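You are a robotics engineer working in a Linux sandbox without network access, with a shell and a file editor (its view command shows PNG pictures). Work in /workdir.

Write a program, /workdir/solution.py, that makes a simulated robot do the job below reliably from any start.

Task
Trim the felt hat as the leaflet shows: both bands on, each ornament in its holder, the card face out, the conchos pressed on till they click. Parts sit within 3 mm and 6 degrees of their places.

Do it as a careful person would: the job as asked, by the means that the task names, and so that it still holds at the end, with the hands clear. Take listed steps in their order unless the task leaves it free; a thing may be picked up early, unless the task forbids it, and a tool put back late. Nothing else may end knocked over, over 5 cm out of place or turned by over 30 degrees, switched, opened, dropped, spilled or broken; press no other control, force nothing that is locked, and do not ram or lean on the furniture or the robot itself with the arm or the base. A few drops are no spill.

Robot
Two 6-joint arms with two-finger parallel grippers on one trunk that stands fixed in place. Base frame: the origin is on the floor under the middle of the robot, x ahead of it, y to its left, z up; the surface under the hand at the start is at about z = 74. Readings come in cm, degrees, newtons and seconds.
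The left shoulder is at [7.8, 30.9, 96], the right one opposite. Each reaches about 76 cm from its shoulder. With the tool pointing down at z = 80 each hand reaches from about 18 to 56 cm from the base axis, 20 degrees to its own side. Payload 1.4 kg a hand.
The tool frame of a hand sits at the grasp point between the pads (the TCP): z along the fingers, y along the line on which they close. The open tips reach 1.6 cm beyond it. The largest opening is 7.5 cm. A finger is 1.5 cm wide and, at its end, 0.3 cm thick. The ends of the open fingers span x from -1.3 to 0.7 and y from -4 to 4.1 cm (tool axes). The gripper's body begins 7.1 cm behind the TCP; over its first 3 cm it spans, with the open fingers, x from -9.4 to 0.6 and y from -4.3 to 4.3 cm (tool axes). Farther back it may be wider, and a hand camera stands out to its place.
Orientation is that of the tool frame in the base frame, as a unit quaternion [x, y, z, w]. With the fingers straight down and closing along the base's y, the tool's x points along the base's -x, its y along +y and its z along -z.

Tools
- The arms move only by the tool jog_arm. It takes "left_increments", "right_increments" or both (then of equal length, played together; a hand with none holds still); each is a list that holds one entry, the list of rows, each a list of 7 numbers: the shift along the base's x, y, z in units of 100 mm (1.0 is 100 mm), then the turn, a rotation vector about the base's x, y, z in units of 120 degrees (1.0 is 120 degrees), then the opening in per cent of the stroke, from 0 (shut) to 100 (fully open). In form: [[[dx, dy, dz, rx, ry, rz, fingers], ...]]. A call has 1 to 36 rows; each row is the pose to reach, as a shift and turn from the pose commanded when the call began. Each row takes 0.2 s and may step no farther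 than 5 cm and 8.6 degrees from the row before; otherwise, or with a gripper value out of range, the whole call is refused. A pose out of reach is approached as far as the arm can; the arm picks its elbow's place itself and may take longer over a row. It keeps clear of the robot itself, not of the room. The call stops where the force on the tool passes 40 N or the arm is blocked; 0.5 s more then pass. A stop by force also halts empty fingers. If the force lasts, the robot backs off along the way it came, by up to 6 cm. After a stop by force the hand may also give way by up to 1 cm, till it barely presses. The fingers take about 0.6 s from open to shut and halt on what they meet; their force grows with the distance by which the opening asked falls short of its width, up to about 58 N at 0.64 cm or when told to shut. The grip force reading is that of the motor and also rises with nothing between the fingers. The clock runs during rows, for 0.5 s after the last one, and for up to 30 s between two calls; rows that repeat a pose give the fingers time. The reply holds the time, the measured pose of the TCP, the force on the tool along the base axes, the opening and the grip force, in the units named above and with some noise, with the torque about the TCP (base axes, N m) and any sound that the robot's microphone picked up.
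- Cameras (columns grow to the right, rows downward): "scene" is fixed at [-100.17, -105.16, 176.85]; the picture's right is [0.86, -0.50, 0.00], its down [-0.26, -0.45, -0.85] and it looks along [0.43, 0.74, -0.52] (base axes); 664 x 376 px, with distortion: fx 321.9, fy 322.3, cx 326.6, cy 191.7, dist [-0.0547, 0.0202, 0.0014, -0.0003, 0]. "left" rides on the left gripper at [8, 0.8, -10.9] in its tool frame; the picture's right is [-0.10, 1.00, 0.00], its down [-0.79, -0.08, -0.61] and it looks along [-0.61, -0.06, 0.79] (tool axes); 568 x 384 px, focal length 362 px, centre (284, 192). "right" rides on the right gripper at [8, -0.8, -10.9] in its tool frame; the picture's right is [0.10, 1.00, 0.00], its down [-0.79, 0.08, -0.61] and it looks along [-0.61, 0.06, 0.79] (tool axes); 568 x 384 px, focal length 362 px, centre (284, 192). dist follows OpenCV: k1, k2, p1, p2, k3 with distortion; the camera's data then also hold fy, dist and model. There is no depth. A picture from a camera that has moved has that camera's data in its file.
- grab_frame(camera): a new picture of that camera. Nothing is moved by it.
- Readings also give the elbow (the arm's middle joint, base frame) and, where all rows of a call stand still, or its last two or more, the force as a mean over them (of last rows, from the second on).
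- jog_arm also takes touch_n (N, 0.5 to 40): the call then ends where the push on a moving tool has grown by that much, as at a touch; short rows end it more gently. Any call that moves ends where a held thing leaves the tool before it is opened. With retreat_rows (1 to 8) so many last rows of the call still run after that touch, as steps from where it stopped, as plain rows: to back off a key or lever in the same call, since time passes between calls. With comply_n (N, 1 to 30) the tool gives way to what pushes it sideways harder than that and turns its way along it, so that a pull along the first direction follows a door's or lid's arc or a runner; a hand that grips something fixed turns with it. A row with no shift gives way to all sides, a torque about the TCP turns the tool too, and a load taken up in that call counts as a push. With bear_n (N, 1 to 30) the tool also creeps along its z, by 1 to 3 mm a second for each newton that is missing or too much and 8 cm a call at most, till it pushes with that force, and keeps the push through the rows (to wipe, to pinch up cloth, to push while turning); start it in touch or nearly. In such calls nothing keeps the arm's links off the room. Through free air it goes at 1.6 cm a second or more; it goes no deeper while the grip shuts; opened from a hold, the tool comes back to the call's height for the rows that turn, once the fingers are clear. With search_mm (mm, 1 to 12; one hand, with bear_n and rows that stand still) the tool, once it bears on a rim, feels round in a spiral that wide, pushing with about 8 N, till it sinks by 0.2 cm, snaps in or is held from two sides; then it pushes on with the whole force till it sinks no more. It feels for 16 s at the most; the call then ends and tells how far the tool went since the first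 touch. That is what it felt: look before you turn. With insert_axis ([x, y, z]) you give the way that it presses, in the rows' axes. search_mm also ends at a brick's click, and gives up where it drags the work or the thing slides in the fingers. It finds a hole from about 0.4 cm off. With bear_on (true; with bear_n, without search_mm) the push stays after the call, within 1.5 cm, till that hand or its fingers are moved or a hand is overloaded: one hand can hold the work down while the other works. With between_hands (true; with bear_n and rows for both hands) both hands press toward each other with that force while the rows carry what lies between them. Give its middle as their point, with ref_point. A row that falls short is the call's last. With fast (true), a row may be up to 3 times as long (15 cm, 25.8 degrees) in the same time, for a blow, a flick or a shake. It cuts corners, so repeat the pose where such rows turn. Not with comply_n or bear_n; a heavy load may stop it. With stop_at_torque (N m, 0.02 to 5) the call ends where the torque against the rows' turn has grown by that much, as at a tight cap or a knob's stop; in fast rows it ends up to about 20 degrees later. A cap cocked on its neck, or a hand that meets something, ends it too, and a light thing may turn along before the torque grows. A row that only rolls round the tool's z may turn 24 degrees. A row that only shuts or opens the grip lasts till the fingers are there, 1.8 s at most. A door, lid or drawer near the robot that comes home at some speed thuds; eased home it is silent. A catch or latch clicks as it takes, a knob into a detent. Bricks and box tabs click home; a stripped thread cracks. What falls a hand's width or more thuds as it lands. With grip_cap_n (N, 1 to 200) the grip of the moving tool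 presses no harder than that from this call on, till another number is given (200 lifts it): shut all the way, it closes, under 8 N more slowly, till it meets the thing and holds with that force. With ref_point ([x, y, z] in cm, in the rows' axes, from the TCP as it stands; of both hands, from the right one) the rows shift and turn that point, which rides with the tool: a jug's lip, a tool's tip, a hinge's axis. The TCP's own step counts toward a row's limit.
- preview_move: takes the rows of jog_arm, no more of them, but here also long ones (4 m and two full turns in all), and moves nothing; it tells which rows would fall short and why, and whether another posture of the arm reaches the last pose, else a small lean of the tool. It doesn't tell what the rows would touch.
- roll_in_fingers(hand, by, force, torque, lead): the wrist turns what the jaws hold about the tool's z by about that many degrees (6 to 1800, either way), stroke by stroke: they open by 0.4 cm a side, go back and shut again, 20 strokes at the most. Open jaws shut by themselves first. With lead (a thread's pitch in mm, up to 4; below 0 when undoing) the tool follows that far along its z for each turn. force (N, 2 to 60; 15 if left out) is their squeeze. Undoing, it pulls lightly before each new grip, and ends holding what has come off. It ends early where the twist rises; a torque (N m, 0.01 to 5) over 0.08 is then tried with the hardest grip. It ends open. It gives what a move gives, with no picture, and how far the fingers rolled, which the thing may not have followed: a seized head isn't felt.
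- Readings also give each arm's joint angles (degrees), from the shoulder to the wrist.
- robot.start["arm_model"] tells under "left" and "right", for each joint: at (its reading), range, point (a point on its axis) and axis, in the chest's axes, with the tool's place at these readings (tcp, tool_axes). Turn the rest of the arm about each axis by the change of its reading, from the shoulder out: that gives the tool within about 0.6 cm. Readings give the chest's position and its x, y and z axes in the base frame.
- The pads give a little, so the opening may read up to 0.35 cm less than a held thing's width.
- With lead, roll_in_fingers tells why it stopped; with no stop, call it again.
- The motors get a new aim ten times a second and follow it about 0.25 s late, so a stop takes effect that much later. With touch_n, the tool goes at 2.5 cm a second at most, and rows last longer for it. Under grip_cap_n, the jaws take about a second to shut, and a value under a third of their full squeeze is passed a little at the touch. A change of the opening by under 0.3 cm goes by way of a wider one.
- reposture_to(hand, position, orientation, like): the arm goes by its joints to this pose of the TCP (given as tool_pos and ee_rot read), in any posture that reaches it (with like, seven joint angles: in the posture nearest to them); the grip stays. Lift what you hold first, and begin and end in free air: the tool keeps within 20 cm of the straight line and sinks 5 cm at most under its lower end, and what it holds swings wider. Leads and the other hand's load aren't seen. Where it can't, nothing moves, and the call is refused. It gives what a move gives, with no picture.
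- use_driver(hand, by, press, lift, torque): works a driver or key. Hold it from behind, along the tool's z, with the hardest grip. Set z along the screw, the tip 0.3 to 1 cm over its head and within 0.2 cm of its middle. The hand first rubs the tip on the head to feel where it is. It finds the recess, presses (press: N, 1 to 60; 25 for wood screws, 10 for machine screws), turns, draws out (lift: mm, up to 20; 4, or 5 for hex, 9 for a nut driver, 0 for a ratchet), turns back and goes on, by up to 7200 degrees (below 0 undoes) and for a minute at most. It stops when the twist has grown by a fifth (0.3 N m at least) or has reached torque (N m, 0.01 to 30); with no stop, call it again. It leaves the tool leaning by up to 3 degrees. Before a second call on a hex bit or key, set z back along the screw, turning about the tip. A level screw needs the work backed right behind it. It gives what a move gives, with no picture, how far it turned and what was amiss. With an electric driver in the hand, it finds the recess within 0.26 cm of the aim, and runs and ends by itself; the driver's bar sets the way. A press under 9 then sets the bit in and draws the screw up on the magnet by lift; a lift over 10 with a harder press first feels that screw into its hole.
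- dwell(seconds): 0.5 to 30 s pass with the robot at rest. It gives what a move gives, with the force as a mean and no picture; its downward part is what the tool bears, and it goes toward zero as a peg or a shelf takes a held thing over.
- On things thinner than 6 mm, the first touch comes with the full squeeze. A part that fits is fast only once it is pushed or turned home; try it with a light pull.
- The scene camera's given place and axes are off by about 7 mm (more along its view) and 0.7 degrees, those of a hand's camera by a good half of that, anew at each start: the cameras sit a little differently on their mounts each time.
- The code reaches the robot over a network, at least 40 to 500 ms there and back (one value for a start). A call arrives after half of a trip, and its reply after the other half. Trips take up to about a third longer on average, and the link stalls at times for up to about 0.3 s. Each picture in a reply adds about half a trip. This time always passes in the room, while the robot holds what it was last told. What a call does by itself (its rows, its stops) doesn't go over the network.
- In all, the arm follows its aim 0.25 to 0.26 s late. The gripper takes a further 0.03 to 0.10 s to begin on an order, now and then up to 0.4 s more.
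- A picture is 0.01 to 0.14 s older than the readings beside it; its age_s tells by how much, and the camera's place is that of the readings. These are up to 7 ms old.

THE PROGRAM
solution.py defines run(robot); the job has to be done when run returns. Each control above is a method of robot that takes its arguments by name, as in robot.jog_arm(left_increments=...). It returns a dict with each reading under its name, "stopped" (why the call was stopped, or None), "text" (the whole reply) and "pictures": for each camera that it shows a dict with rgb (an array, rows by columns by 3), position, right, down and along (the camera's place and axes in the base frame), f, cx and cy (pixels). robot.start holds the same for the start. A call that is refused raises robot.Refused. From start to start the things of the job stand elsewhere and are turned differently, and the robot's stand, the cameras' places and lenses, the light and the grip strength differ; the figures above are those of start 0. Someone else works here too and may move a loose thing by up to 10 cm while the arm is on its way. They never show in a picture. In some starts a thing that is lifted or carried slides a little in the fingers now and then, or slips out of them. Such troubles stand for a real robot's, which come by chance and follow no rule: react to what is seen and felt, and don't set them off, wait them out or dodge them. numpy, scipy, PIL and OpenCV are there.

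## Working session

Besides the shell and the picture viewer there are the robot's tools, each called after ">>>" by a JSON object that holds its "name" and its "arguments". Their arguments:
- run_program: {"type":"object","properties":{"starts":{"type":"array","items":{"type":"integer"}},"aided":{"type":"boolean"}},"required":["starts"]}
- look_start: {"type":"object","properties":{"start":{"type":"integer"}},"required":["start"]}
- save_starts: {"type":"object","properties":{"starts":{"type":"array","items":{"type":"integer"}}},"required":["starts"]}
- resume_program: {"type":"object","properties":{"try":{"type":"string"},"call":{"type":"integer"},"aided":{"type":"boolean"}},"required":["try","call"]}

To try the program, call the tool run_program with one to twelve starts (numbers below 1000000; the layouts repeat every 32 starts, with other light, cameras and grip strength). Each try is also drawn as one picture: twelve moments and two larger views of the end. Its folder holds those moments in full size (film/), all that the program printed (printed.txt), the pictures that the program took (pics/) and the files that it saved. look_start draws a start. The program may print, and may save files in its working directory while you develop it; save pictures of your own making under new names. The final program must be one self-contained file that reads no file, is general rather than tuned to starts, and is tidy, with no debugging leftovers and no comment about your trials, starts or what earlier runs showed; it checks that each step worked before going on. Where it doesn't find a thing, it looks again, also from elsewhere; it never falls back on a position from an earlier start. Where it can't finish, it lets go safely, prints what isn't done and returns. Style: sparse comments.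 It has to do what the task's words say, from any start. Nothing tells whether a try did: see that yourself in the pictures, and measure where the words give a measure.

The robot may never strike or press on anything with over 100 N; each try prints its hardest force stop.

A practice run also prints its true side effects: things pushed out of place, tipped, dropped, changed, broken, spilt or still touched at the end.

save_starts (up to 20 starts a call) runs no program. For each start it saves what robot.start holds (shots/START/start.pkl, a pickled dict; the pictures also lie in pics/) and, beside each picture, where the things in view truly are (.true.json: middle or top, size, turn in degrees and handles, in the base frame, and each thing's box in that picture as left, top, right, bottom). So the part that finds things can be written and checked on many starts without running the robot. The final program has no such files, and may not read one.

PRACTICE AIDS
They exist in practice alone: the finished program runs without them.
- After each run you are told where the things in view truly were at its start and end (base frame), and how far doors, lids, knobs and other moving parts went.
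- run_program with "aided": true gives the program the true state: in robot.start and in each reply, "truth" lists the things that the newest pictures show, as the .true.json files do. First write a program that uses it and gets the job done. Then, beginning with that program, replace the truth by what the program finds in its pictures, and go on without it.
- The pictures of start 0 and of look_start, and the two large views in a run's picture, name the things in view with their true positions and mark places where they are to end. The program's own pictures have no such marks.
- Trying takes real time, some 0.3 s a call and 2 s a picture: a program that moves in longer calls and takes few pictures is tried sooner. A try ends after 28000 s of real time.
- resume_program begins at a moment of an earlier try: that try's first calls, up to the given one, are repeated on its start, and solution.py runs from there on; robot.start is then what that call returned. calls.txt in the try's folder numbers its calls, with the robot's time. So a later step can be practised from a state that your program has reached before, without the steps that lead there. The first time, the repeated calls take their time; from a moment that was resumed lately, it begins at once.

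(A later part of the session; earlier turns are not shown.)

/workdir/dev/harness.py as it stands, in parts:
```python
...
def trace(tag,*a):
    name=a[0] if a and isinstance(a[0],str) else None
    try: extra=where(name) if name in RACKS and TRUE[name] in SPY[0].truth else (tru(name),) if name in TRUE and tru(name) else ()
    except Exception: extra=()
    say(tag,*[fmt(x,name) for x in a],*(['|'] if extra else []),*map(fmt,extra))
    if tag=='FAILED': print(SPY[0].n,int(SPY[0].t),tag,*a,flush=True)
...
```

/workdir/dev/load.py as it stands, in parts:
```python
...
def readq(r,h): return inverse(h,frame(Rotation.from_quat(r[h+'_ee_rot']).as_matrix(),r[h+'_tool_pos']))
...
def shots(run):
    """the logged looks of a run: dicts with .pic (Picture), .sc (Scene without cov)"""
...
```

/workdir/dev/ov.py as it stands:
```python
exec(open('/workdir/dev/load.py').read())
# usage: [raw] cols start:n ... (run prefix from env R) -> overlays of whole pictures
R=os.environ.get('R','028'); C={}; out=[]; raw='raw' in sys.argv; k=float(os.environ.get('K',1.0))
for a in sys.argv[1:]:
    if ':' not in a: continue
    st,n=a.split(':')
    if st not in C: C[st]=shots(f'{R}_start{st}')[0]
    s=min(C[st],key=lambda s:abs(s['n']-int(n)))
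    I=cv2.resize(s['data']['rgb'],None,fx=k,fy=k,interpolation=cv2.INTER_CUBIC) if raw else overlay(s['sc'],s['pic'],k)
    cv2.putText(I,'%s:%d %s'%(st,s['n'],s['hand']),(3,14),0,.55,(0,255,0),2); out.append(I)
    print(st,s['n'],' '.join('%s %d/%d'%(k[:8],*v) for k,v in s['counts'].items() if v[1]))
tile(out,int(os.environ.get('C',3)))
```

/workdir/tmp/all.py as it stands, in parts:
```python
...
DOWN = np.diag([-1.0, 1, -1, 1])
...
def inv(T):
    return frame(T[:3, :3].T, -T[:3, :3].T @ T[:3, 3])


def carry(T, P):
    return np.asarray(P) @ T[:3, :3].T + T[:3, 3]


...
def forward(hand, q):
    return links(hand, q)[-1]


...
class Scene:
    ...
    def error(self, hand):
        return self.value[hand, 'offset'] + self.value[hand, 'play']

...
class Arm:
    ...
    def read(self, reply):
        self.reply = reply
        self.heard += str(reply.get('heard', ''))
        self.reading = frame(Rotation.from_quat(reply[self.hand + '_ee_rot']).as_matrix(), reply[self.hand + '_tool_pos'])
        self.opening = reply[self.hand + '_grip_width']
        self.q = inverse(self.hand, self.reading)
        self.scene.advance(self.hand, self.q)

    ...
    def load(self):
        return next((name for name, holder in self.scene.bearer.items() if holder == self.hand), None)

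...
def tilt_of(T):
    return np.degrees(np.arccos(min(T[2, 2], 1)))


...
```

```bash
cd /workdir; t(){ awk -v a=$2 -v b=$3 '{n=substr($1,2)+0} n>=a&&n<=b' runs/028_start$1/trace.txt | cut -c1-${4:-190}; }; echo 57; t 57 100 184 150; t 57 490 545 150
```

```text
57
[101 289s] check bead band feather 20/20 leather 150/160 bead ba 25/29 hat 89/118 [ 0.06 -0.03 -0.05 -0.64 -0.1  -0.  ] | ((47.50 -13.20 77.70) -90.00
[101 289s] DONE bead band | ((47.50 -13.20 77.70) -90.00 0 (77.30 78.10))
[103 295s] rack card pick bo 42/47 card 36/40 hat 35/43 | [24.73  7.02  3.3 ] -5.00 2 74.80
[103 295s] plan card 3.75 -0.00 30.00 | [24.73  7.02  3.3 ] -5.00 2 74.80
[106 303s] take card feather 0/42 leather 52/75 pick bo 22/22 card 12/17 hat 83/114 | [24.73  7.02  3.3 ] -5.00 2 74.80
[108 308s] take card feather 0/36 leather 50/74 pick bo 22/22 card 0/15 hat 72/98 | [24.73  7.02  3.3 ] -5.00 2 74.80
[110 314s] take card feather 0/28 leather 35/66 pick bo 21/21 card 0/12 hat 59/81 | [24.73  7.02  3.3 ] -5.00 2 74.80
[112 324s] grip card 0.09 [0.11 0.04 0.05 0.06 0.11 0.02] | [24.73  7.02  3.3 ] -5.00 0 74.80
[117 339s] look card feather 26/56 leather 49/60 hat 21/29 | [ 1.53 -9.98  7.9 ] 0.00 12 79.10
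[120 342s] look card feather 0/48 leather 46/57 hat 17/26 | [ 0.94 -9.77  6.4 ] 0.00 11 77.60
[123 346s] look card feather 0/42 leather 45/57 hat 16/24 | [ 0.84 -9.77  5.8 ] 1.00 11 77.00
[128 354s] dip card [0.27 0.86] [ 0.48  0.33  2.11  0.42 -8.96 -0.22] | [ 0.85 -9.07  5.7 ] 0.00 12 76.90
[133 357s] look card feather 0/38 leather 46/59 hat 15/24 | [ 0.85 -9.27  5.7 ] 0.00 12 76.90
[138 365s] dip card [0.24 0.81] [ 0.43  0.11  2.06 -0.22 -8.71  0.08] | [ 0.65 -9.26  5.7 ] 1.00 11 76.90
[141 367s] look card feather 0/35 leather 47/57 hat 16/24 | [ 0.74 -9.76  5.7 ] 1.00 12 76.90
[145 374s] dip card [0.21 0.81] [ 0.31  0.06  2.05 -0.13 -9.   -0.18] | [ 0.65 -9.16  5.7 ] 0.00 11 76.90
[150 378s] look card feather 0/33 leather 48/65 hat 18/24 | [ 0.84 -9.57  5.8 ] 1.00 12 76.90
[153 383s] dip card [0.21 0.83] [ 0.45  0.41  2.06  0.34 -9.41 -0.22] | [ 0.75 -8.96  5.7 ] 0.00 12 76.90
[157 386s] look card feather 0/32 leather 52/62 hat 17/24 | [ 0.84 -9.67  5.7 ] 1.00 12 76.90
[162 394s] dip card [0.2  0.83] [ 0.51  0.18  2.06 -0.52 -9.58 -0.02] | [ 0.75 -9.06  5.7 ] 0.00 12 76.90
[166 397s] look card feather 0/37 leather 43/58 hat 12/24 | [ 0.74 -9.56  5.7 ] 1.00 12 76.90
[170 403s] dip card [-0.27  0.36] [ 0.44 -0.06  1.59 -1.27 -9.45  0.19] | [ 0.64 -9.36  5.2 ] 1.00 12 76.30
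[171 403s] slid card [-0.23  0.37] [-0.25 -0.08  1.61 -0.96 -9.12  0.69] | [ 0.14 -9.35  5.1 ] 1.00 12 76.30
[172 405s] sink card [-0.77 -0.24] [ 0.01  0.    1.03 -0.77 -7.94  0.05] | [ 0.24 -9.36  4.6 ] 0.00 11 75.80
[173 406s] sink card [-0.74 -0.47] [-0.15  0.05  0.93 -0.41 -4.09 -0.08] | [ 0.34 -9.36  4.5 ] 0.00 7 75.70
[174 406s] look card feather 0/55 leather 30/49 hat 17/25 | [ 0.34 -9.36  4.5 ] 0.00 7 75.70
[177 411s] release card [-0.58  0.    0.63 -0.6   0.34  0.23] | [ 0.24 -9.36  4.4 ] 0.00 8 75.70
[183 423s] check card feather 27/30 leather 142/176 pick bo 20/20 card 0/46 hat 100/125 [0. 0. 0. 0. 0. 0.] | [-0.76 -9.34  3.8 ] 0.00 35 74.80
[183 423s] FAILED card the card is not seated | [-0.76 -9.34  3.8 ] 0.00 35 74.80
[184 428s] FAILED card the card is lost | [-0.76 -9.34  3.8 ] 0.00 35 74.80
[491 998s] check heart leather 128/186 pick bo 37/37 heart 24/43 hat 49/61 [-0.24  0.05  0.14 -0.43 -0.16  0.74] | [ 8.71 -5.4   4.  ] 15.00 4 74.70
[491 998s] DONE heart | [ 8.71 -5.4   4.  ] 15.00 4 74.70
[493 1005s] rack daisy pick bo 54/54 daisy 35/36 | [36.02  5.92  4.1 ] -5.00 4 74.70
[493 1005s] plan daisy 8.57 180.00 25.00 | [36.02  5.92  4.1 ] -5.00 4 74.70
[496 1012s] take daisy pick bo 25/25 daisy 25/37 | [36.02  5.92  4.1 ] -5.00 4 74.70
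[498 1015s] take daisy pick bo 23/23 daisy 23/39 | [36.02  5.92  4.1 ] -5.00 4 74.70
[502 1020s] take daisy pick bo 22/22 daisy 28/44 | [36.02  5.92  4.1 ] -5.00 4 74.70
[507 1027s] grip daisy 0.48 [ 0.02  0.   -0.02 -0.13  0.19  0.16] | [36.02  5.92  4.1 ] -2.00 4 74.70
[510 1033s] tip daisy [289.08  56.07] 0.92 | [34.75  1.84  8.  ] -2.00 5 78.60
[512 1039s] look daisy pick bo 80/83 hat 16/16 | [11.36 -2.95  9.5 ] 18.00 2 80.10
[512 1039s] tip daisy [289.67  54.1 ] 0.71 | [11.36 -2.95  9.5 ] 18.00 2 80.10
[514 1042s] look daisy pick bo 68/70 hat 12/20 | [10.86 -2.84  8.3 ] 18.00 2 78.90
[514 1042s] tip daisy [290.17  54.12] 0.59 | [10.86 -2.84  8.3 ] 18.00 2 78.90
[518 1048s] look daisy pick bo 57/57 hat 13/21 | [ 9.87 -2.42  7.5 ] 18.00 2 78.10
[524 1056s] peck daisy (0 0) [-0.18  0.2   2.89 -0.27  0.04  0.37] | [ 9.97 -2.22  7.4 ] 19.00 2 78.00
[527 1058s] look daisy pick bo 55/56 hat 12/17 | [10.07 -2.33  7.4 ] 19.00 2 78.00
[533 1065s] peck daisy (0 0) [-0.14 -0.19  2.15 -1.35 -0.15 -0.1 ] | [10.27 -2.43  6.5 ] 18.00 2 77.20
[534 1065s] look daisy pick bo 56/57 hat 12/19 | [10.27 -2.43  6.5 ] 18.00 2 77.20
[534 1065s] in daisy [-0.15 -0.25  2.15 -1.43 -0.12 -0.09] | [10.27 -2.43  6.5 ] 18.00 2 77.20
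[540 1073s] FAILED daisy the daisy sticks in its holder | [10.27 -2.43  6.5 ] 18.00 2 77.20
[543 1077s] look daisy pick bo 81/82 hat 14/17 | [11.16 -3.05  9.2 ] 18.00 2 79.80
[543 1077s] tip daisy [290.08  56.12] 0.78 | [11.16 -3.05  9.2 ] 18.00 2 79.80
[545 1080s] look daisy pick bo 71/72 hat 14/20 | [11.06 -2.94  8.1 ] 18.00 2 78.70
[545 1080s] tip daisy [290.11  55.62] 0.89 | [11.06 -2.94  8.1 ] 18.00 2 78.70
```

```bash
cd /workdir; export OMP_NUM_THREADS=1; C=3 python3 dev/ov.py 49:405 49:407 49:412 32:902 57:527 57:141
```

```text
49 405 leather  43/58 pick boa 25/26 bead ban 28/31 hat 26/34 concho 1 26/36 concho 2 24/41 concho 3 17/18
49 407 leather  45/59 pick boa 19/20 bead ban 23/31 hat 24/32 concho 1 18/21 concho 2 29/40
49 412 leather  0/21 bead ban 26/36 hat 21/28 concho 3 18/21
32 902 flower 18/22 leather  0/43 pick boa 57/70 card 9/12 star 8/15 bead ban 13/19 hat 15/27 leaflet 0/26
57 527 pick boa 55/56 heart 20/25 hat 12/17 leaflet 0/22
57 141 feather  0/35 teal 0/13 leather  47/57 bead ban 16/21 hat 16/24
```

View /workdir/tmp/a.png

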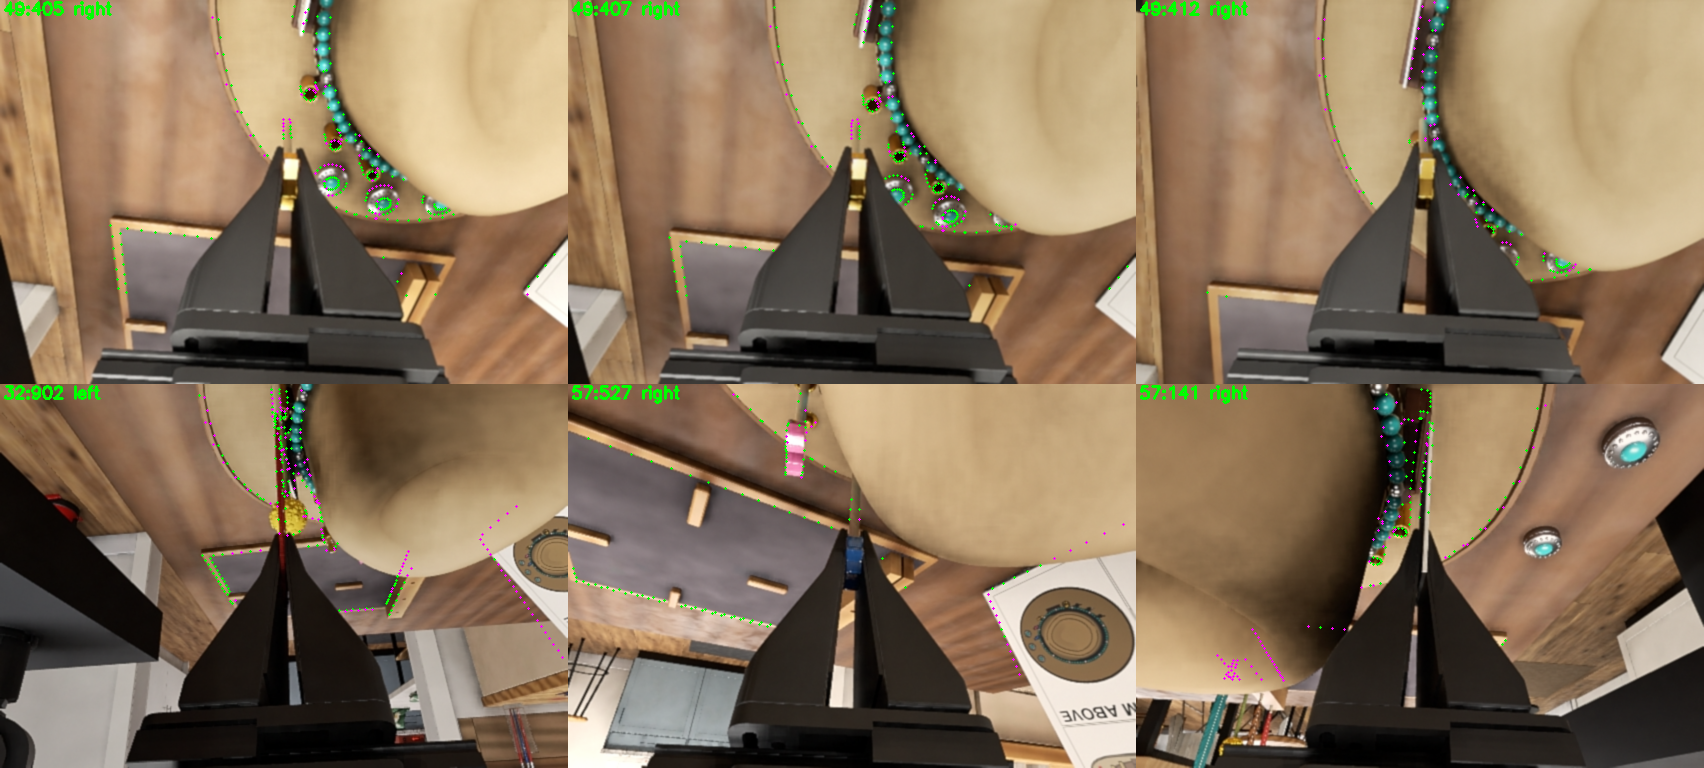

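```bash
cd /workdir; t(){ awk -v a=$2 -v b=$3 '{n=substr($1,2)+0} n>=a&&n<=b' runs/028_start$1/trace.txt | cut -c1-${4:-190}; }; echo 38; t 38 160 225 150 | grep -v spot; echo 53;  t 53 26 132 170 | grep -v "^.*found hat" | head -30
```

```text
38
[160 355s] check card feather 32/39 leather 93/124 pick bo 24/24 card 36/38 hat 60/83 [0.1  0.12 0.19 2.64 0.18 0.39] | [ 0.6  -9.55  3.3 ] 0.00 6 74.
[160 355s] DONE card | [ 0.6  -9.55  3.3 ] 0.00 6 74.80
[169 380s] inspect concho 1 ((63 0) (62 0)) [40.35  4.61 74.86] ([40.2  6.7 75.3] 0)
[185 401s] take concho 1 feather 45/50 hat 18/24 concho  25/42
[187 403s] take concho 1 feather 44/48 hat 17/24 concho  25/42
[191 407s] take concho 1 feather 36/43 hat 21/27 concho  17/32
[196 416s] grip concho 1 2.24 [ 0.22 -0.03  0.   -0.01  0.39 -0.12]
[198 418s] refit concho 1 (0.00 0) [0. 0. 0. 0. 0. 0.]
[205 437s] look concho 1 feather 0/16 leather 30/54 hat 0/78
[205 437s] refit concho 1 (17.50 18) [-0.2   0.03 -0.15  2.53 -8.68 -2.03]
[208 443s] look concho 1 feather 0/17 leather 18/36 pick bo 0/13 hat 0/81
[208 443s] refit concho 1 (22.50 21) [ 0.01  0.   -0.04 -0.08 -0.44  0.03]
[211 448s] look concho 1 leather 18/29 pick bo 0/17 hat 0/77
[211 448s] refit concho 1 (27.50 20) [ 0.02 -0.   -0.03  0.02 -0.08 -0.01]
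[215 455s] press 0.15 [ 0.02 -0.01  0.47] (-3.60 0.20 6.30)  ([13.  -4.4  1.5] 10)
[216 456s] press -0.35 [-0.23  0.09  0.2 ] (-4.80 -1.20 8.30)  ([12.8 -4.3  1.2] 9)
[217 456s] press -0.85 [-0.3   0.11  0.12] (-5.90 -0.90 11.70)  ([12.7 -4.3  1.2] 9)
[218 457s] press -1.35 [-0.29  0.1  -0.03] (-5.80 -2.90 15.30)  ([12.8 -4.3  1.1] 9)
[219 458s] press -1.85 [-0.29  0.11 -0.09] (-7.40 -3.40 20.20)  ([12.8 -4.3  1.1] 9)
[224 462s] look concho 1 leather 17/31 pick bo 0/17 hat 0/77
[224 462s] refit concho 1 (27.50 21) [ 0.01 -0.   -0.02  0.08  0.04 -0.04]
53
[26 125s] leaflet ([77.18 -5.05 74.  ] -92.63)
[26 125s] DONE survey
[29 158s] studs [-0.27 -0.21 -0.37] feather 13/13 leather 54/56 hat 49/87
[35 181s] stroke right (-12.60 -3.00 5.60) 179.17 -90.00 ((39.00 -9.80 79.60) -83.00 0 (74.00 85.20))
[43 200s] studs [ 0.21 -0.18 -0.27] pick bo 48/53 hat 50/88
[50 222s] stroke left (-11.40 3.20 6.60) -81.57 -90.00 ((39.10 -7.80 79.60) -110.00 0 (74.00 85.20))
[58 246s] studs [0. 0. 0.] pick bo 22/22 hat 0/90
[62 258s] studs [-0.   -0.    0.01] feather 27/27 leather 18/39 hat 0/84
[62 258s] FAILED hat the studs are not to be found | ((39.10 -7.80 79.60) -110.00 0 (74.00 85.20))
[66 271s] studs [0. 0. 0.] pick bo 22/23 hat 0/89
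[69 282s] studs [ 0. -0. -0.] feather 27/27 leather 20/36 hat 40/85
[69 282s] FAILED hat the studs are not to be found | ((39.10 -7.80 79.60) -110.00 0 (74.00 85.20))
[73 294s] studs [-0.   -0.   -0.02] pick bo 23/23 hat 0/89
[76 305s] studs [ 0.   -0.    0.01] feather 27/27 leather 18/36 hat 40/85
[76 305s] FAILED hat the studs are not to be found | ((39.10 -7.80 79.60) -110.00 0 (74.00 85.20))
[80 316s] studs [ 0.05 -0.12 -0.23] pick bo 21/23 hat 52/88
[86 338s] stroke left (4.60 -0.40 1.10) -107.86 -90.00 ((39.00 -8.00 79.60) -106.00 0 (74.00 85.20))
[96 378s] studs [ 0.11 -0.14 -0.37] pick bo 23/23 hat 53/89
[101 396s] stroke left (8.00 -2.80 3.40) -104.39 -90.00 ((38.90 -8.10 79.60) -104.00 0 (74.00 85.20))
[109 421s] studs [ 0.13 -0.18 -0.24] pick bo 24/24 hat 55/89
[115 439s] stroke left (7.90 -4.60 1.80) -102.30 -90.00 ((38.90 -8.20 79.60) -103.00 0 (74.00 85.20))
[125 482s] studs [ 0.11 -0.09 -0.29] pick bo 23/23 hat 56/88
[129 493s] studs [ 0.   -0.01  0.  ] feather 23/23 leather 16/33 hat 48/87
[129 493s] FAILED hat the studs are not to be found | ((38.90 -8.20 79.60) -103.00 0 (74.00 85.20))
```

```bash
cd /workdir; grep -h "stroke" runs/028_start32/trace.txt | cut -c1-150 | head -24; export OMP_NUM_THREADS=1; C=3 python3 dev/ov.py 38:172 38:186 38:205 53:59 53:62 53:129
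```

```text
[33 173s] stroke right (6.10 4.80 0.10) 89.39 -5.75 ((40.40 -20.70 79.60) 44.00 0 (74.00 85.20))
[47 223s] stroke right (7.00 1.10 4.10) 42.47 -52.70 ((43.20 -18.40 79.60) -41.00 0 (74.00 85.20))
[62 271s] stroke left (-8.30 2.80 4.80) -42.35 -90.00 ((42.70 -17.80 79.60) -62.00 0 (74.00 85.20))
[75 319s] stroke left (-8.80 4.50 5.50) -62.41 -90.00 ((42.70 -17.70 79.60) -67.00 0 (74.00 85.20))
[88 365s] stroke left (-9.10 4.70 5.20) -67.48 -90.00 ((42.60 -17.60 79.60) -68.00 0 (74.00 85.20))
[101 410s] stroke left (-8.20 6.10 5.70) -68.68 -90.00 ((42.60 -17.60 79.60) -69.00 0 (74.00 85.20))
[114 456s] stroke left (-6.40 4.00 5.50) -69.83 -90.00 ((42.60 -17.60 79.60) -69.00 0 (74.00 85.20))
[128 504s] stroke left (-8.80 5.70 4.90) -69.90 -90.00 ((42.60 -17.50 79.60) -69.00 0 (74.00 85.20))
[142 555s] stroke left (-8.30 6.40 5.60) -70.78 -90.00 ((42.60 -17.50 79.60) -69.00 0 (74.00 85.20))
[155 603s] stroke left (-8.90 7.10 5.80) -70.48 -90.00 ((42.60 -17.50 79.60) -69.00 0 (74.00 85.20))
[171 654s] stroke left (-8.80 3.40 4.70) -70.28 -90.00 ((42.80 -17.70 79.60) -77.00 0 (74.00 85.20))
[184 698s] stroke left (-10.00 4.40 5.30) -78.26 -90.00 ((42.90 -17.80 79.60) -80.00 0 (74.00 85.20))
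[197 741s] stroke left (-9.80 3.60 5.20) -80.99 -90.00 ((42.90 -17.80 79.60) -81.00 0 (74.00 85.20))
[210 785s] stroke left (-9.60 5.20 6.00) -82.69 -90.00 ((42.90 -17.80 79.60) -82.00 0 (74.00 85.20))
[223 827s] stroke left (-10.70 5.50 5.10) -82.61 -90.00 ((42.90 -17.80 79.60) -82.00 0 (74.00 85.20))
[236 870s] stroke left (-9.60 5.00 5.60) -82.79 -90.00 ((42.90 -17.80 79.60) -82.00 0 (74.00 85.20))
[250 913s] stroke left (-6.40 3.90 5.30) -82.69 -90.00 ((42.90 -17.80 79.60) -82.00 0 (74.00 85.20))
[263 956s] stroke left (-7.70 2.50 5.30) -82.80 -90.00 ((42.90 -17.80 79.60) -82.00 0 (74.00 85.20))
[276 998s] stroke left (-9.00 4.70 5.20) -82.95 -90.00 ((42.90 -17.80 79.60) -82.00 0 (74.00 85.20))
[289 1040s] stroke left (-9.10 4.30 4.80) -82.90 -90.00 ((42.90 -17.80 79.60) -82.00 0 (74.00 85.20))
[305 1087s] stroke left (-9.90 7.20 6.70) -82.88 -90.00 ((42.90 -17.80 79.60) -82.00 0 (74.00 85.20))
38 169 feather  44/46 flower 14/18 teal 42/49 leather  17/24 bead ban 32/45 hat 0/89 leaflet 16/24 concho 1 33/41
38 185 feather  45/50 red 23/33 pheasant 18/29 teal 27/36 hat 18/24 leaflet 10/10 concho 3 17/32 concho 1 25/42
38 205 feather  0/16 leather  30/54 bead ban 34/48 hat 0/78 leaflet 0/23 concho 2 0/31
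53 58 pick boa 22/22 bead ban 0/12 hat 0/90
53 62 feather  27/27 leather  18/39 hat 0/84
53 129 feather  23/23 leather  16/33 hat 48/87
```

View /workdir/tmp/a.png

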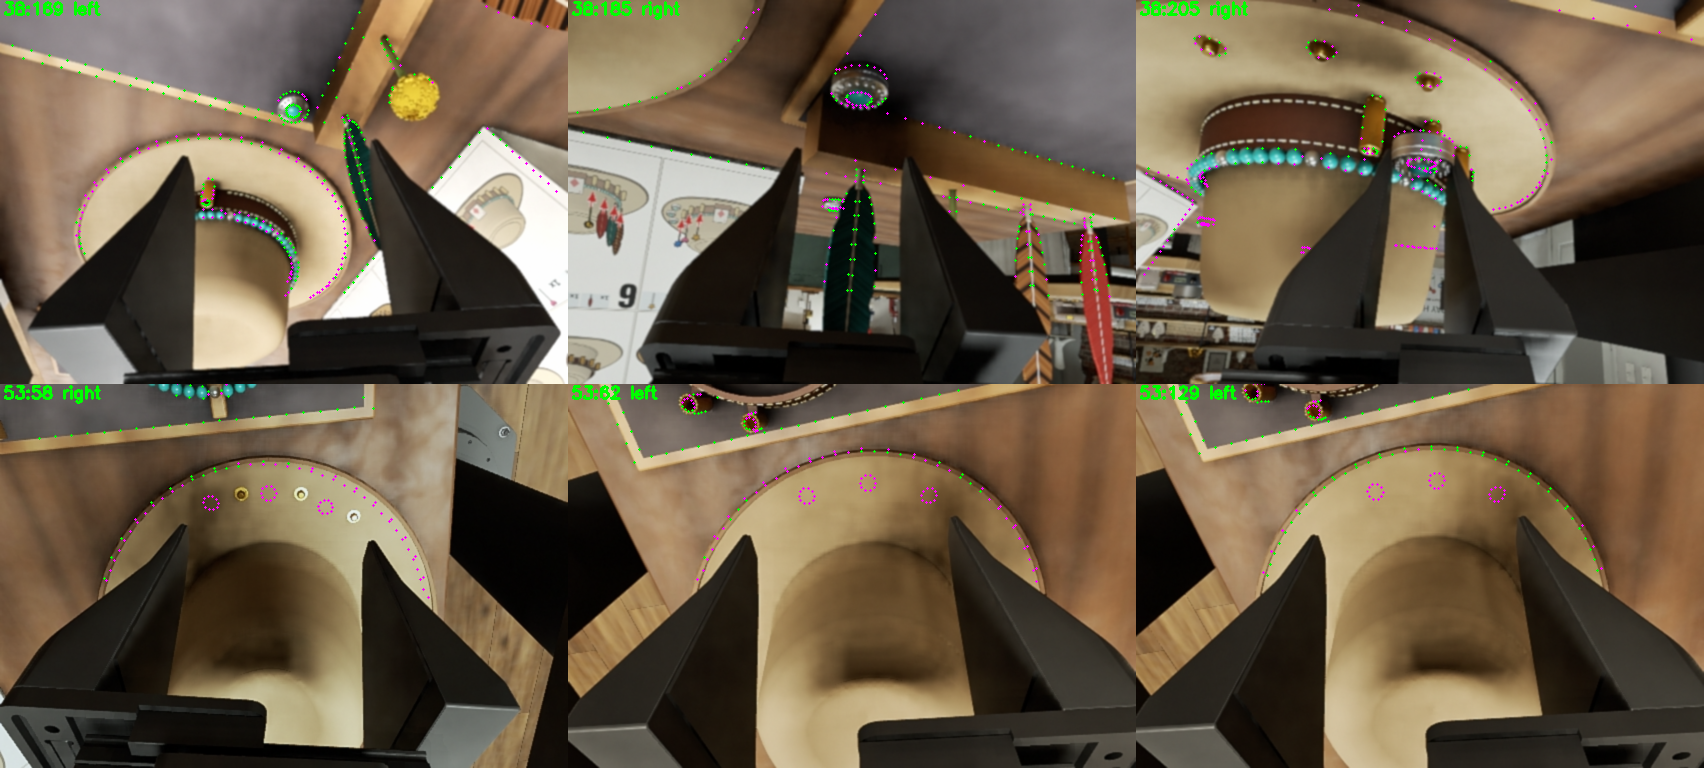

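```bash
cd /workdir; export OMP_NUM_THREADS=1; cat > tmp/t4.py <<'EOF'
exec(open('/workdir/dev/load.py').read())
for st,ns in (('32',(33,47,62,88,101,171)),('53',(35,50,86))):
  S,L=shots('028_start'+st); log={e['n']:e for e in L['log']}
  for n in ns:
    s=[s for s in S if s['n']<n][-1]; sc=s['sc']; h=s['hand']; hat=sc['hat']
    print(st,n,h,s['counts']['hat'])
    for k in range(max(s['n'],n-2),n+1):
        r=log[k]['r']
        if h+'_tool_pos' not in r: continue
        T=forward(h,readq(r,h)+sc.error(h)); tips=carry(inv(hat)@T,[(0.05,1.6,1.42),(0.05,-1.6,1.42)])
        print('   ',k,len(log[k]['kw'][h+'_increments'][0]),tips.ravel(),r[h+'_wrist_force'],'pitch %.0f'%tilt_of(T@DOWN),readq(r,h).round())
EOF
python3 tmp/t4.py;  C=3 python3 dev/ov.py 32:85 32:98 53:47
```

```text
32 33 right (34, 50)
    31 6 [14.95  2.37  1.   11.8   1.82  0.99] [-0.6, 0.1, 1.6] pitch 0 [ 38.  49.  85.  45.  -1. -29.]
    32 36 [  6.65 -14.02   0.95   5.43 -11.06   0.88] [6.9, 3.9, 2.4] pitch 3 [ 17.  60.  65.  53.   2. -85.]
    33 9 [  2.87 -15.64   0.98   2.56 -12.45   0.88] [6.1, 4.8, 0.1] pitch 3 [ 13.  57.  71.  49.   2. -97.]
32 47 right (28, 42)
    45 6 [10.49 -5.25  1.05 13.27 -6.84  1.06] [0.1, -0.6, 2.0] pitch 0 [21. 61. 62. 56. -1. 82.]
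    46 36 [ -0.14 -10.7    1.07  -1.1  -13.75   1.18] [7.0, 1.5, 2.4] pitch 6 [ 3. 48. 87. 38. -0. 23.]
    47 9 [ -3.05  -9.4    1.12  -4.85 -12.05   1.19] [7.0, 1.1, 4.1] pitch 7 [-0. 41. 99. 32. -1.  9.]
32 62 left (13, 23)
    60 6 [-15.18  -0.14   1.   -11.98  -0.14   1.01] [-0.6, -0.4, 2.1] pitch 0 [-50.  57.  71.  53.   2. 102.]
    61 36 [-14.88   7.44   0.83 -12.71   5.09   0.91] [-8.0, 3.0, 4.9] pitch 3 [-43.  65.  55.  62.  -1.  47.]
    62 1 [-14.87   7.46   0.83 -12.71   5.1    0.91] [-8.3, 2.8, 4.8] pitch 3 [-43.  65.  55.  62.  -1.  47.]
32 88 left (19, 25)
    87 6 [-15.19  -0.06   0.98 -11.99  -0.05   0.99] [0.2, 0.4, 4.0] pitch 0 [-44.  61.  62.  58.   1.  70.]
    88 20 [-15.64   0.84   0.92 -12.69  -0.39   1.01] [-9.1, 4.7, 5.2] pitch 3 [-43.  66.  54.  63.  -2.  47.]
32 101 left (16, 24)
    100 6 [-15.25   0.01   0.89 -12.05  -0.     0.87] [-0.4, -0.2, 2.3] pitch 0 [-43.  62.  60.  59.   2.  68.]
    101 20 [-15.64   0.66   0.84 -12.65  -0.49   0.93] [-8.2, 6.1, 5.7] pitch 3 [-43.  65.  54.  62.  -1.  47.]
32 171 left (20, 24)
    170 6 [-14.61  -3.42   0.96 -11.52  -2.59   0.98] [0.0, -0.2, 1.9] pitch 0 [-46.  57.  71.  53.   2.  85.]
    171 20 [-14.78   0.18   0.8  -11.6   -0.1    0.82] [-8.8, 3.4, 4.7] pitch 3 [-43.  66.  53.  63.  -1.  61.]
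53 35 right (22, 36)
    33 6 [10.37  5.33  1.13 13.15  6.91  1.13] [0.4, 0.8, 2.1] pitch 0 [ 22.  30. 121.  30.   1. -82.]
    34 36 [ 4.61 10.63  1.02  4.96 13.81  0.96] [-9.6, 1.8, 7.5] pitch 7 [ 11.  48.  90.  49.   4. -17.]
    35 22 [-3.46 10.45  0.98 -5.08 13.21  0.86] [-12.6, -3.0, 5.6] pitch 4 [13. 68. 51. 67.  2. 17.]
53 50 left (14, 23)
    48 6 [-15.09   0.19   1.16 -11.89   0.19   1.17] [0.0, 0.0, 2.4] pitch 0 [-35.  49.  85.  44.  -3.  44.]
    49 1 [-15.06  -0.03   0.97 -11.86  -0.03   0.97] [-2.9, 2.5, 2.1] pitch 0 [-35.  49.  85.  44.  -3.  44.]
    50 22 [-15.16   7.6    0.79 -11.99   7.17   0.85] [-11.4, 3.2, 6.6] pitch 3 [-29.  65.  55.  60.  -5.  30.]
53 86 left (14, 23)
    85 6 [-15.19   0.03   1.05 -11.99   0.03   1.05] [0.2, 0.9, 1.3] pitch 0 [-32.  61.  63.  55.  -3.  14.]
    86 21 [-14.53  -2.21   0.86 -11.48  -1.24   0.95] [4.6, -0.4, 1.1] pitch 5 [-32.  50.  82.  41.  -2.  32.]
32 86 feather  10/10 leather  32/41 hat 19/25
32 99 feather  9/9 leather  34/44 hat 16/24
53 47 feather  10/10 leather  31/45 hat 14/23
```

View /workdir/tmp/a.png

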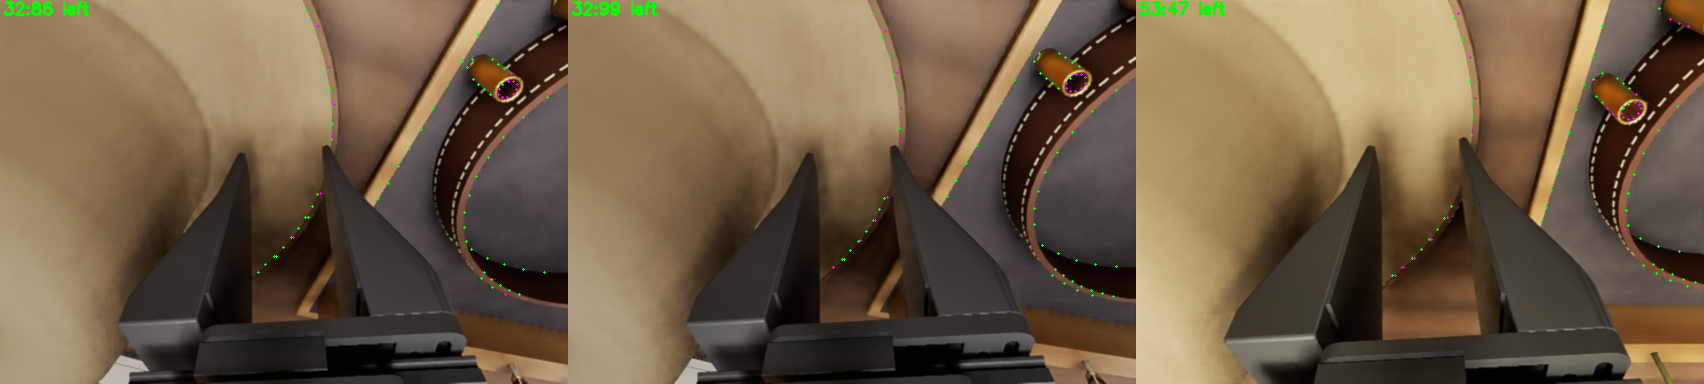

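```bash
cd /workdir; cat > dev/stat.py <<'EOF'
import re,sys,glob
R=sys.argv[1]; num=lambda s:[float(x) for x in re.findall(r'-?\d+\.?\d*',s)]
for f in sorted(glob.glob(f'/workdir/runs/{R}_start*/trace.txt')):
    st=f.split('start')[1].split('/')[0]; cur=[]; out=[]; pk={}; big=[]
    for l in open(f):
        m=re.match(r'\[(\d+) (\d+)s\] (\w+) (.*)',l)
        if not m: continue
        n,t,tag,rest=m.groups()
        if tag=='press':
            v=num(rest)
            if v[0]>0.1: cur.append('%.2f/%.2f'%((v[1]**2+v[2]**2)**.5,v[3]))
            if 'snap' in rest: out.append('%s t%d f%.0f'%(' '.join(cur),v[-1],v[6])); cur=[]
        if tag=='FAILED' and cur: out.append('FAIL %d'%len(cur)); cur=[]
        if tag in('peck','dip'): pk[rest.split()[0]]=pk.get(rest.split()[0],0)+1
        if tag=='refit':
            v=num(rest.split('(',1)[1])
            if max(map(abs,v[2:5]))>0.25 or max(map(abs,v[5:8]))>3: big.append('%s:%s %s'%(n,rest[:8],v[:8]))
    if out or pk:
        print(st,'|',' ; '.join(out),'|',' '.join('%s%d'%(k[:2],v) for k,v in pk.items()))
        if len(sys.argv)>2:
            for b in big[:8]: print('      ',b)
EOF
python3 dev/stat.py 028 v
```

```text
2 | 0.06/0.14 t2 f5 ; 0.07/0.14 t3 f2 ; 0.14/0.29 t1 f3 | ca1 st1 he1 da1 fl1 re1 te2 ph1
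       45:leather  [40.0, 38.0, -0.77, -0.03, -0.1, 0.65, 0.78, 4.61]
       81:bead ban [18.75, 15.0, -0.62, -0.06, -0.16, -0.59, 1.27, 2.95]
       177:concho 1 [27.5, 29.0, 0.08, -0.0, -0.31, -0.48, -0.86, -0.0]
       282:concho 2 [0.0, 23.0, -0.03, 0.06, -0.12, -2.27, -3.1, 0.0]
3 | 0.17/0.08 t1 f4 ; 0.25/0.37 0.09/0.10 t4 f6 ; 0.20/0.31 0.11/0.14 t3 f5 | ca1 st1 he1 da1 fl2 re1 te1 ph1
       43:leather  [21.25, 15.0, -0.48, -0.01, -0.32, -1.71, 2.02, 4.2]
       83:bead ban [18.75, 18.0, -0.51, -0.0, -0.09, -0.43, 0.67, 2.54]
       247:concho 2 [0.0, 18.0, -0.16, 0.02, -0.2, 0.89, -4.68, -0.54]
32 | 0.14/0.39 0.28/0.44 0.02/0.40 0.11/0.41 t2 f20 ; 0.10/0.29 t1 f1 ; 0.38/0.58 0.08/0.28 t2 f3 | ca1 st1 he1 da1 fl2 re3 te1 ph4
       333:leather  [17.5, 13.0, -0.56, 0.25, -0.47, -2.26, -1.62, 2.67]
       335:leather  [0.0, 12.0, -0.65, -0.29, 0.47, 2.47, 1.38, 4.56]
       372:bead ban [16.25, 0.0, -0.53, -0.01, -0.09, -0.57, 1.25, 3.1]
       585:concho 2 [0.0, 21.0, 0.02, 0.02, -0.36, -0.05, -1.93, -0.0]
       673:concho 3 [20.0, 23.0, 0.05, -0.0, -0.28, 0.91, -2.27, -0.01]
38 | FAIL 8 ; FAIL 8 ; FAIL 8 ; FAIL 4 | ca1
       90:bead ban [20.0, 17.0, -0.52, -0.05, -0.07, -0.31, 1.07, 2.89]
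       205:concho 1 [17.5, 18.0, -0.2, 0.03, -0.15, 2.53, -8.68, -2.03]
       519:concho 1 [0.0, 20.0, -0.03, -0.02, 0.0, -1.17, 5.02, 1.06]
41 | 0.09/0.24 t2 f11 ; 0.03/0.18 t1 f4 | ca1 st1 he1 da1 fl3 re1 te2 ph1
       45:leather  [15.0, 12.0, -0.53, 0.04, -0.0, 0.32, -1.3, 2.29]
       82:bead ban [18.75, 14.0, -0.64, -0.01, -0.18, -1.02, 1.06, 3.45]
44 | 0.15/0.44 t1 f10 ; 0.19/0.67 0.12/0.32 t2 f2 ; 0.61/0.75 0.38/0.61 0.29/0.18 t1 f2 | ca1 st1 he1 da1 fl2 re1 te1 ph1
       50:leather  [41.25, 36.0, -0.51, -0.09, 0.19, -0.87, -1.03, -3.47]
       83:bead ban [0.0, 14.0, -0.4, -0.06, -0.1, -0.47, 1.19, 2.56]
       187:concho 1 [27.5, 29.0, -0.17, -0.02, -0.28, 0.83, -1.62, 0.02]
       315:concho 2 [0.0, 30.0, 0.08, 0.0, -0.31, 0.35, -1.83, -0.01]
49 | 0.05/0.24 t1 f4 ; 0.16/0.54 0.06/0.18 t2 f2 ; 0.15/0.67 0.06/0.63 t1 f10 | ca1 st2 he1 da1 fl1 re3 te1 ph1
       43:leather  [48.75, 38.0, -0.74, 0.01, 0.13, -0.92, 0.1, -4.57]
       79:bead ban [21.25, 14.0, -0.44, -0.03, -0.03, -0.42, 1.04, 2.61]
       350:concho 3 [22.5, 23.0, 0.01, 0.02, -0.28, -0.54, -1.28, -0.01]
57 | 0.05/0.62 0.16/0.63 0.13/0.68 0.07/0.28 t2 f5 ; 0.26/0.64 0.11/0.36 t2 f4 | ca6 st1 he2 da11
       48:leather  [45.0, 38.0, -0.67, 0.02, -0.16, 0.13, 0.4, 3.46]
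       81:bead ban [21.25, 13.0, -0.37, -0.02, -0.04, -0.18, 0.81, 2.01]
```

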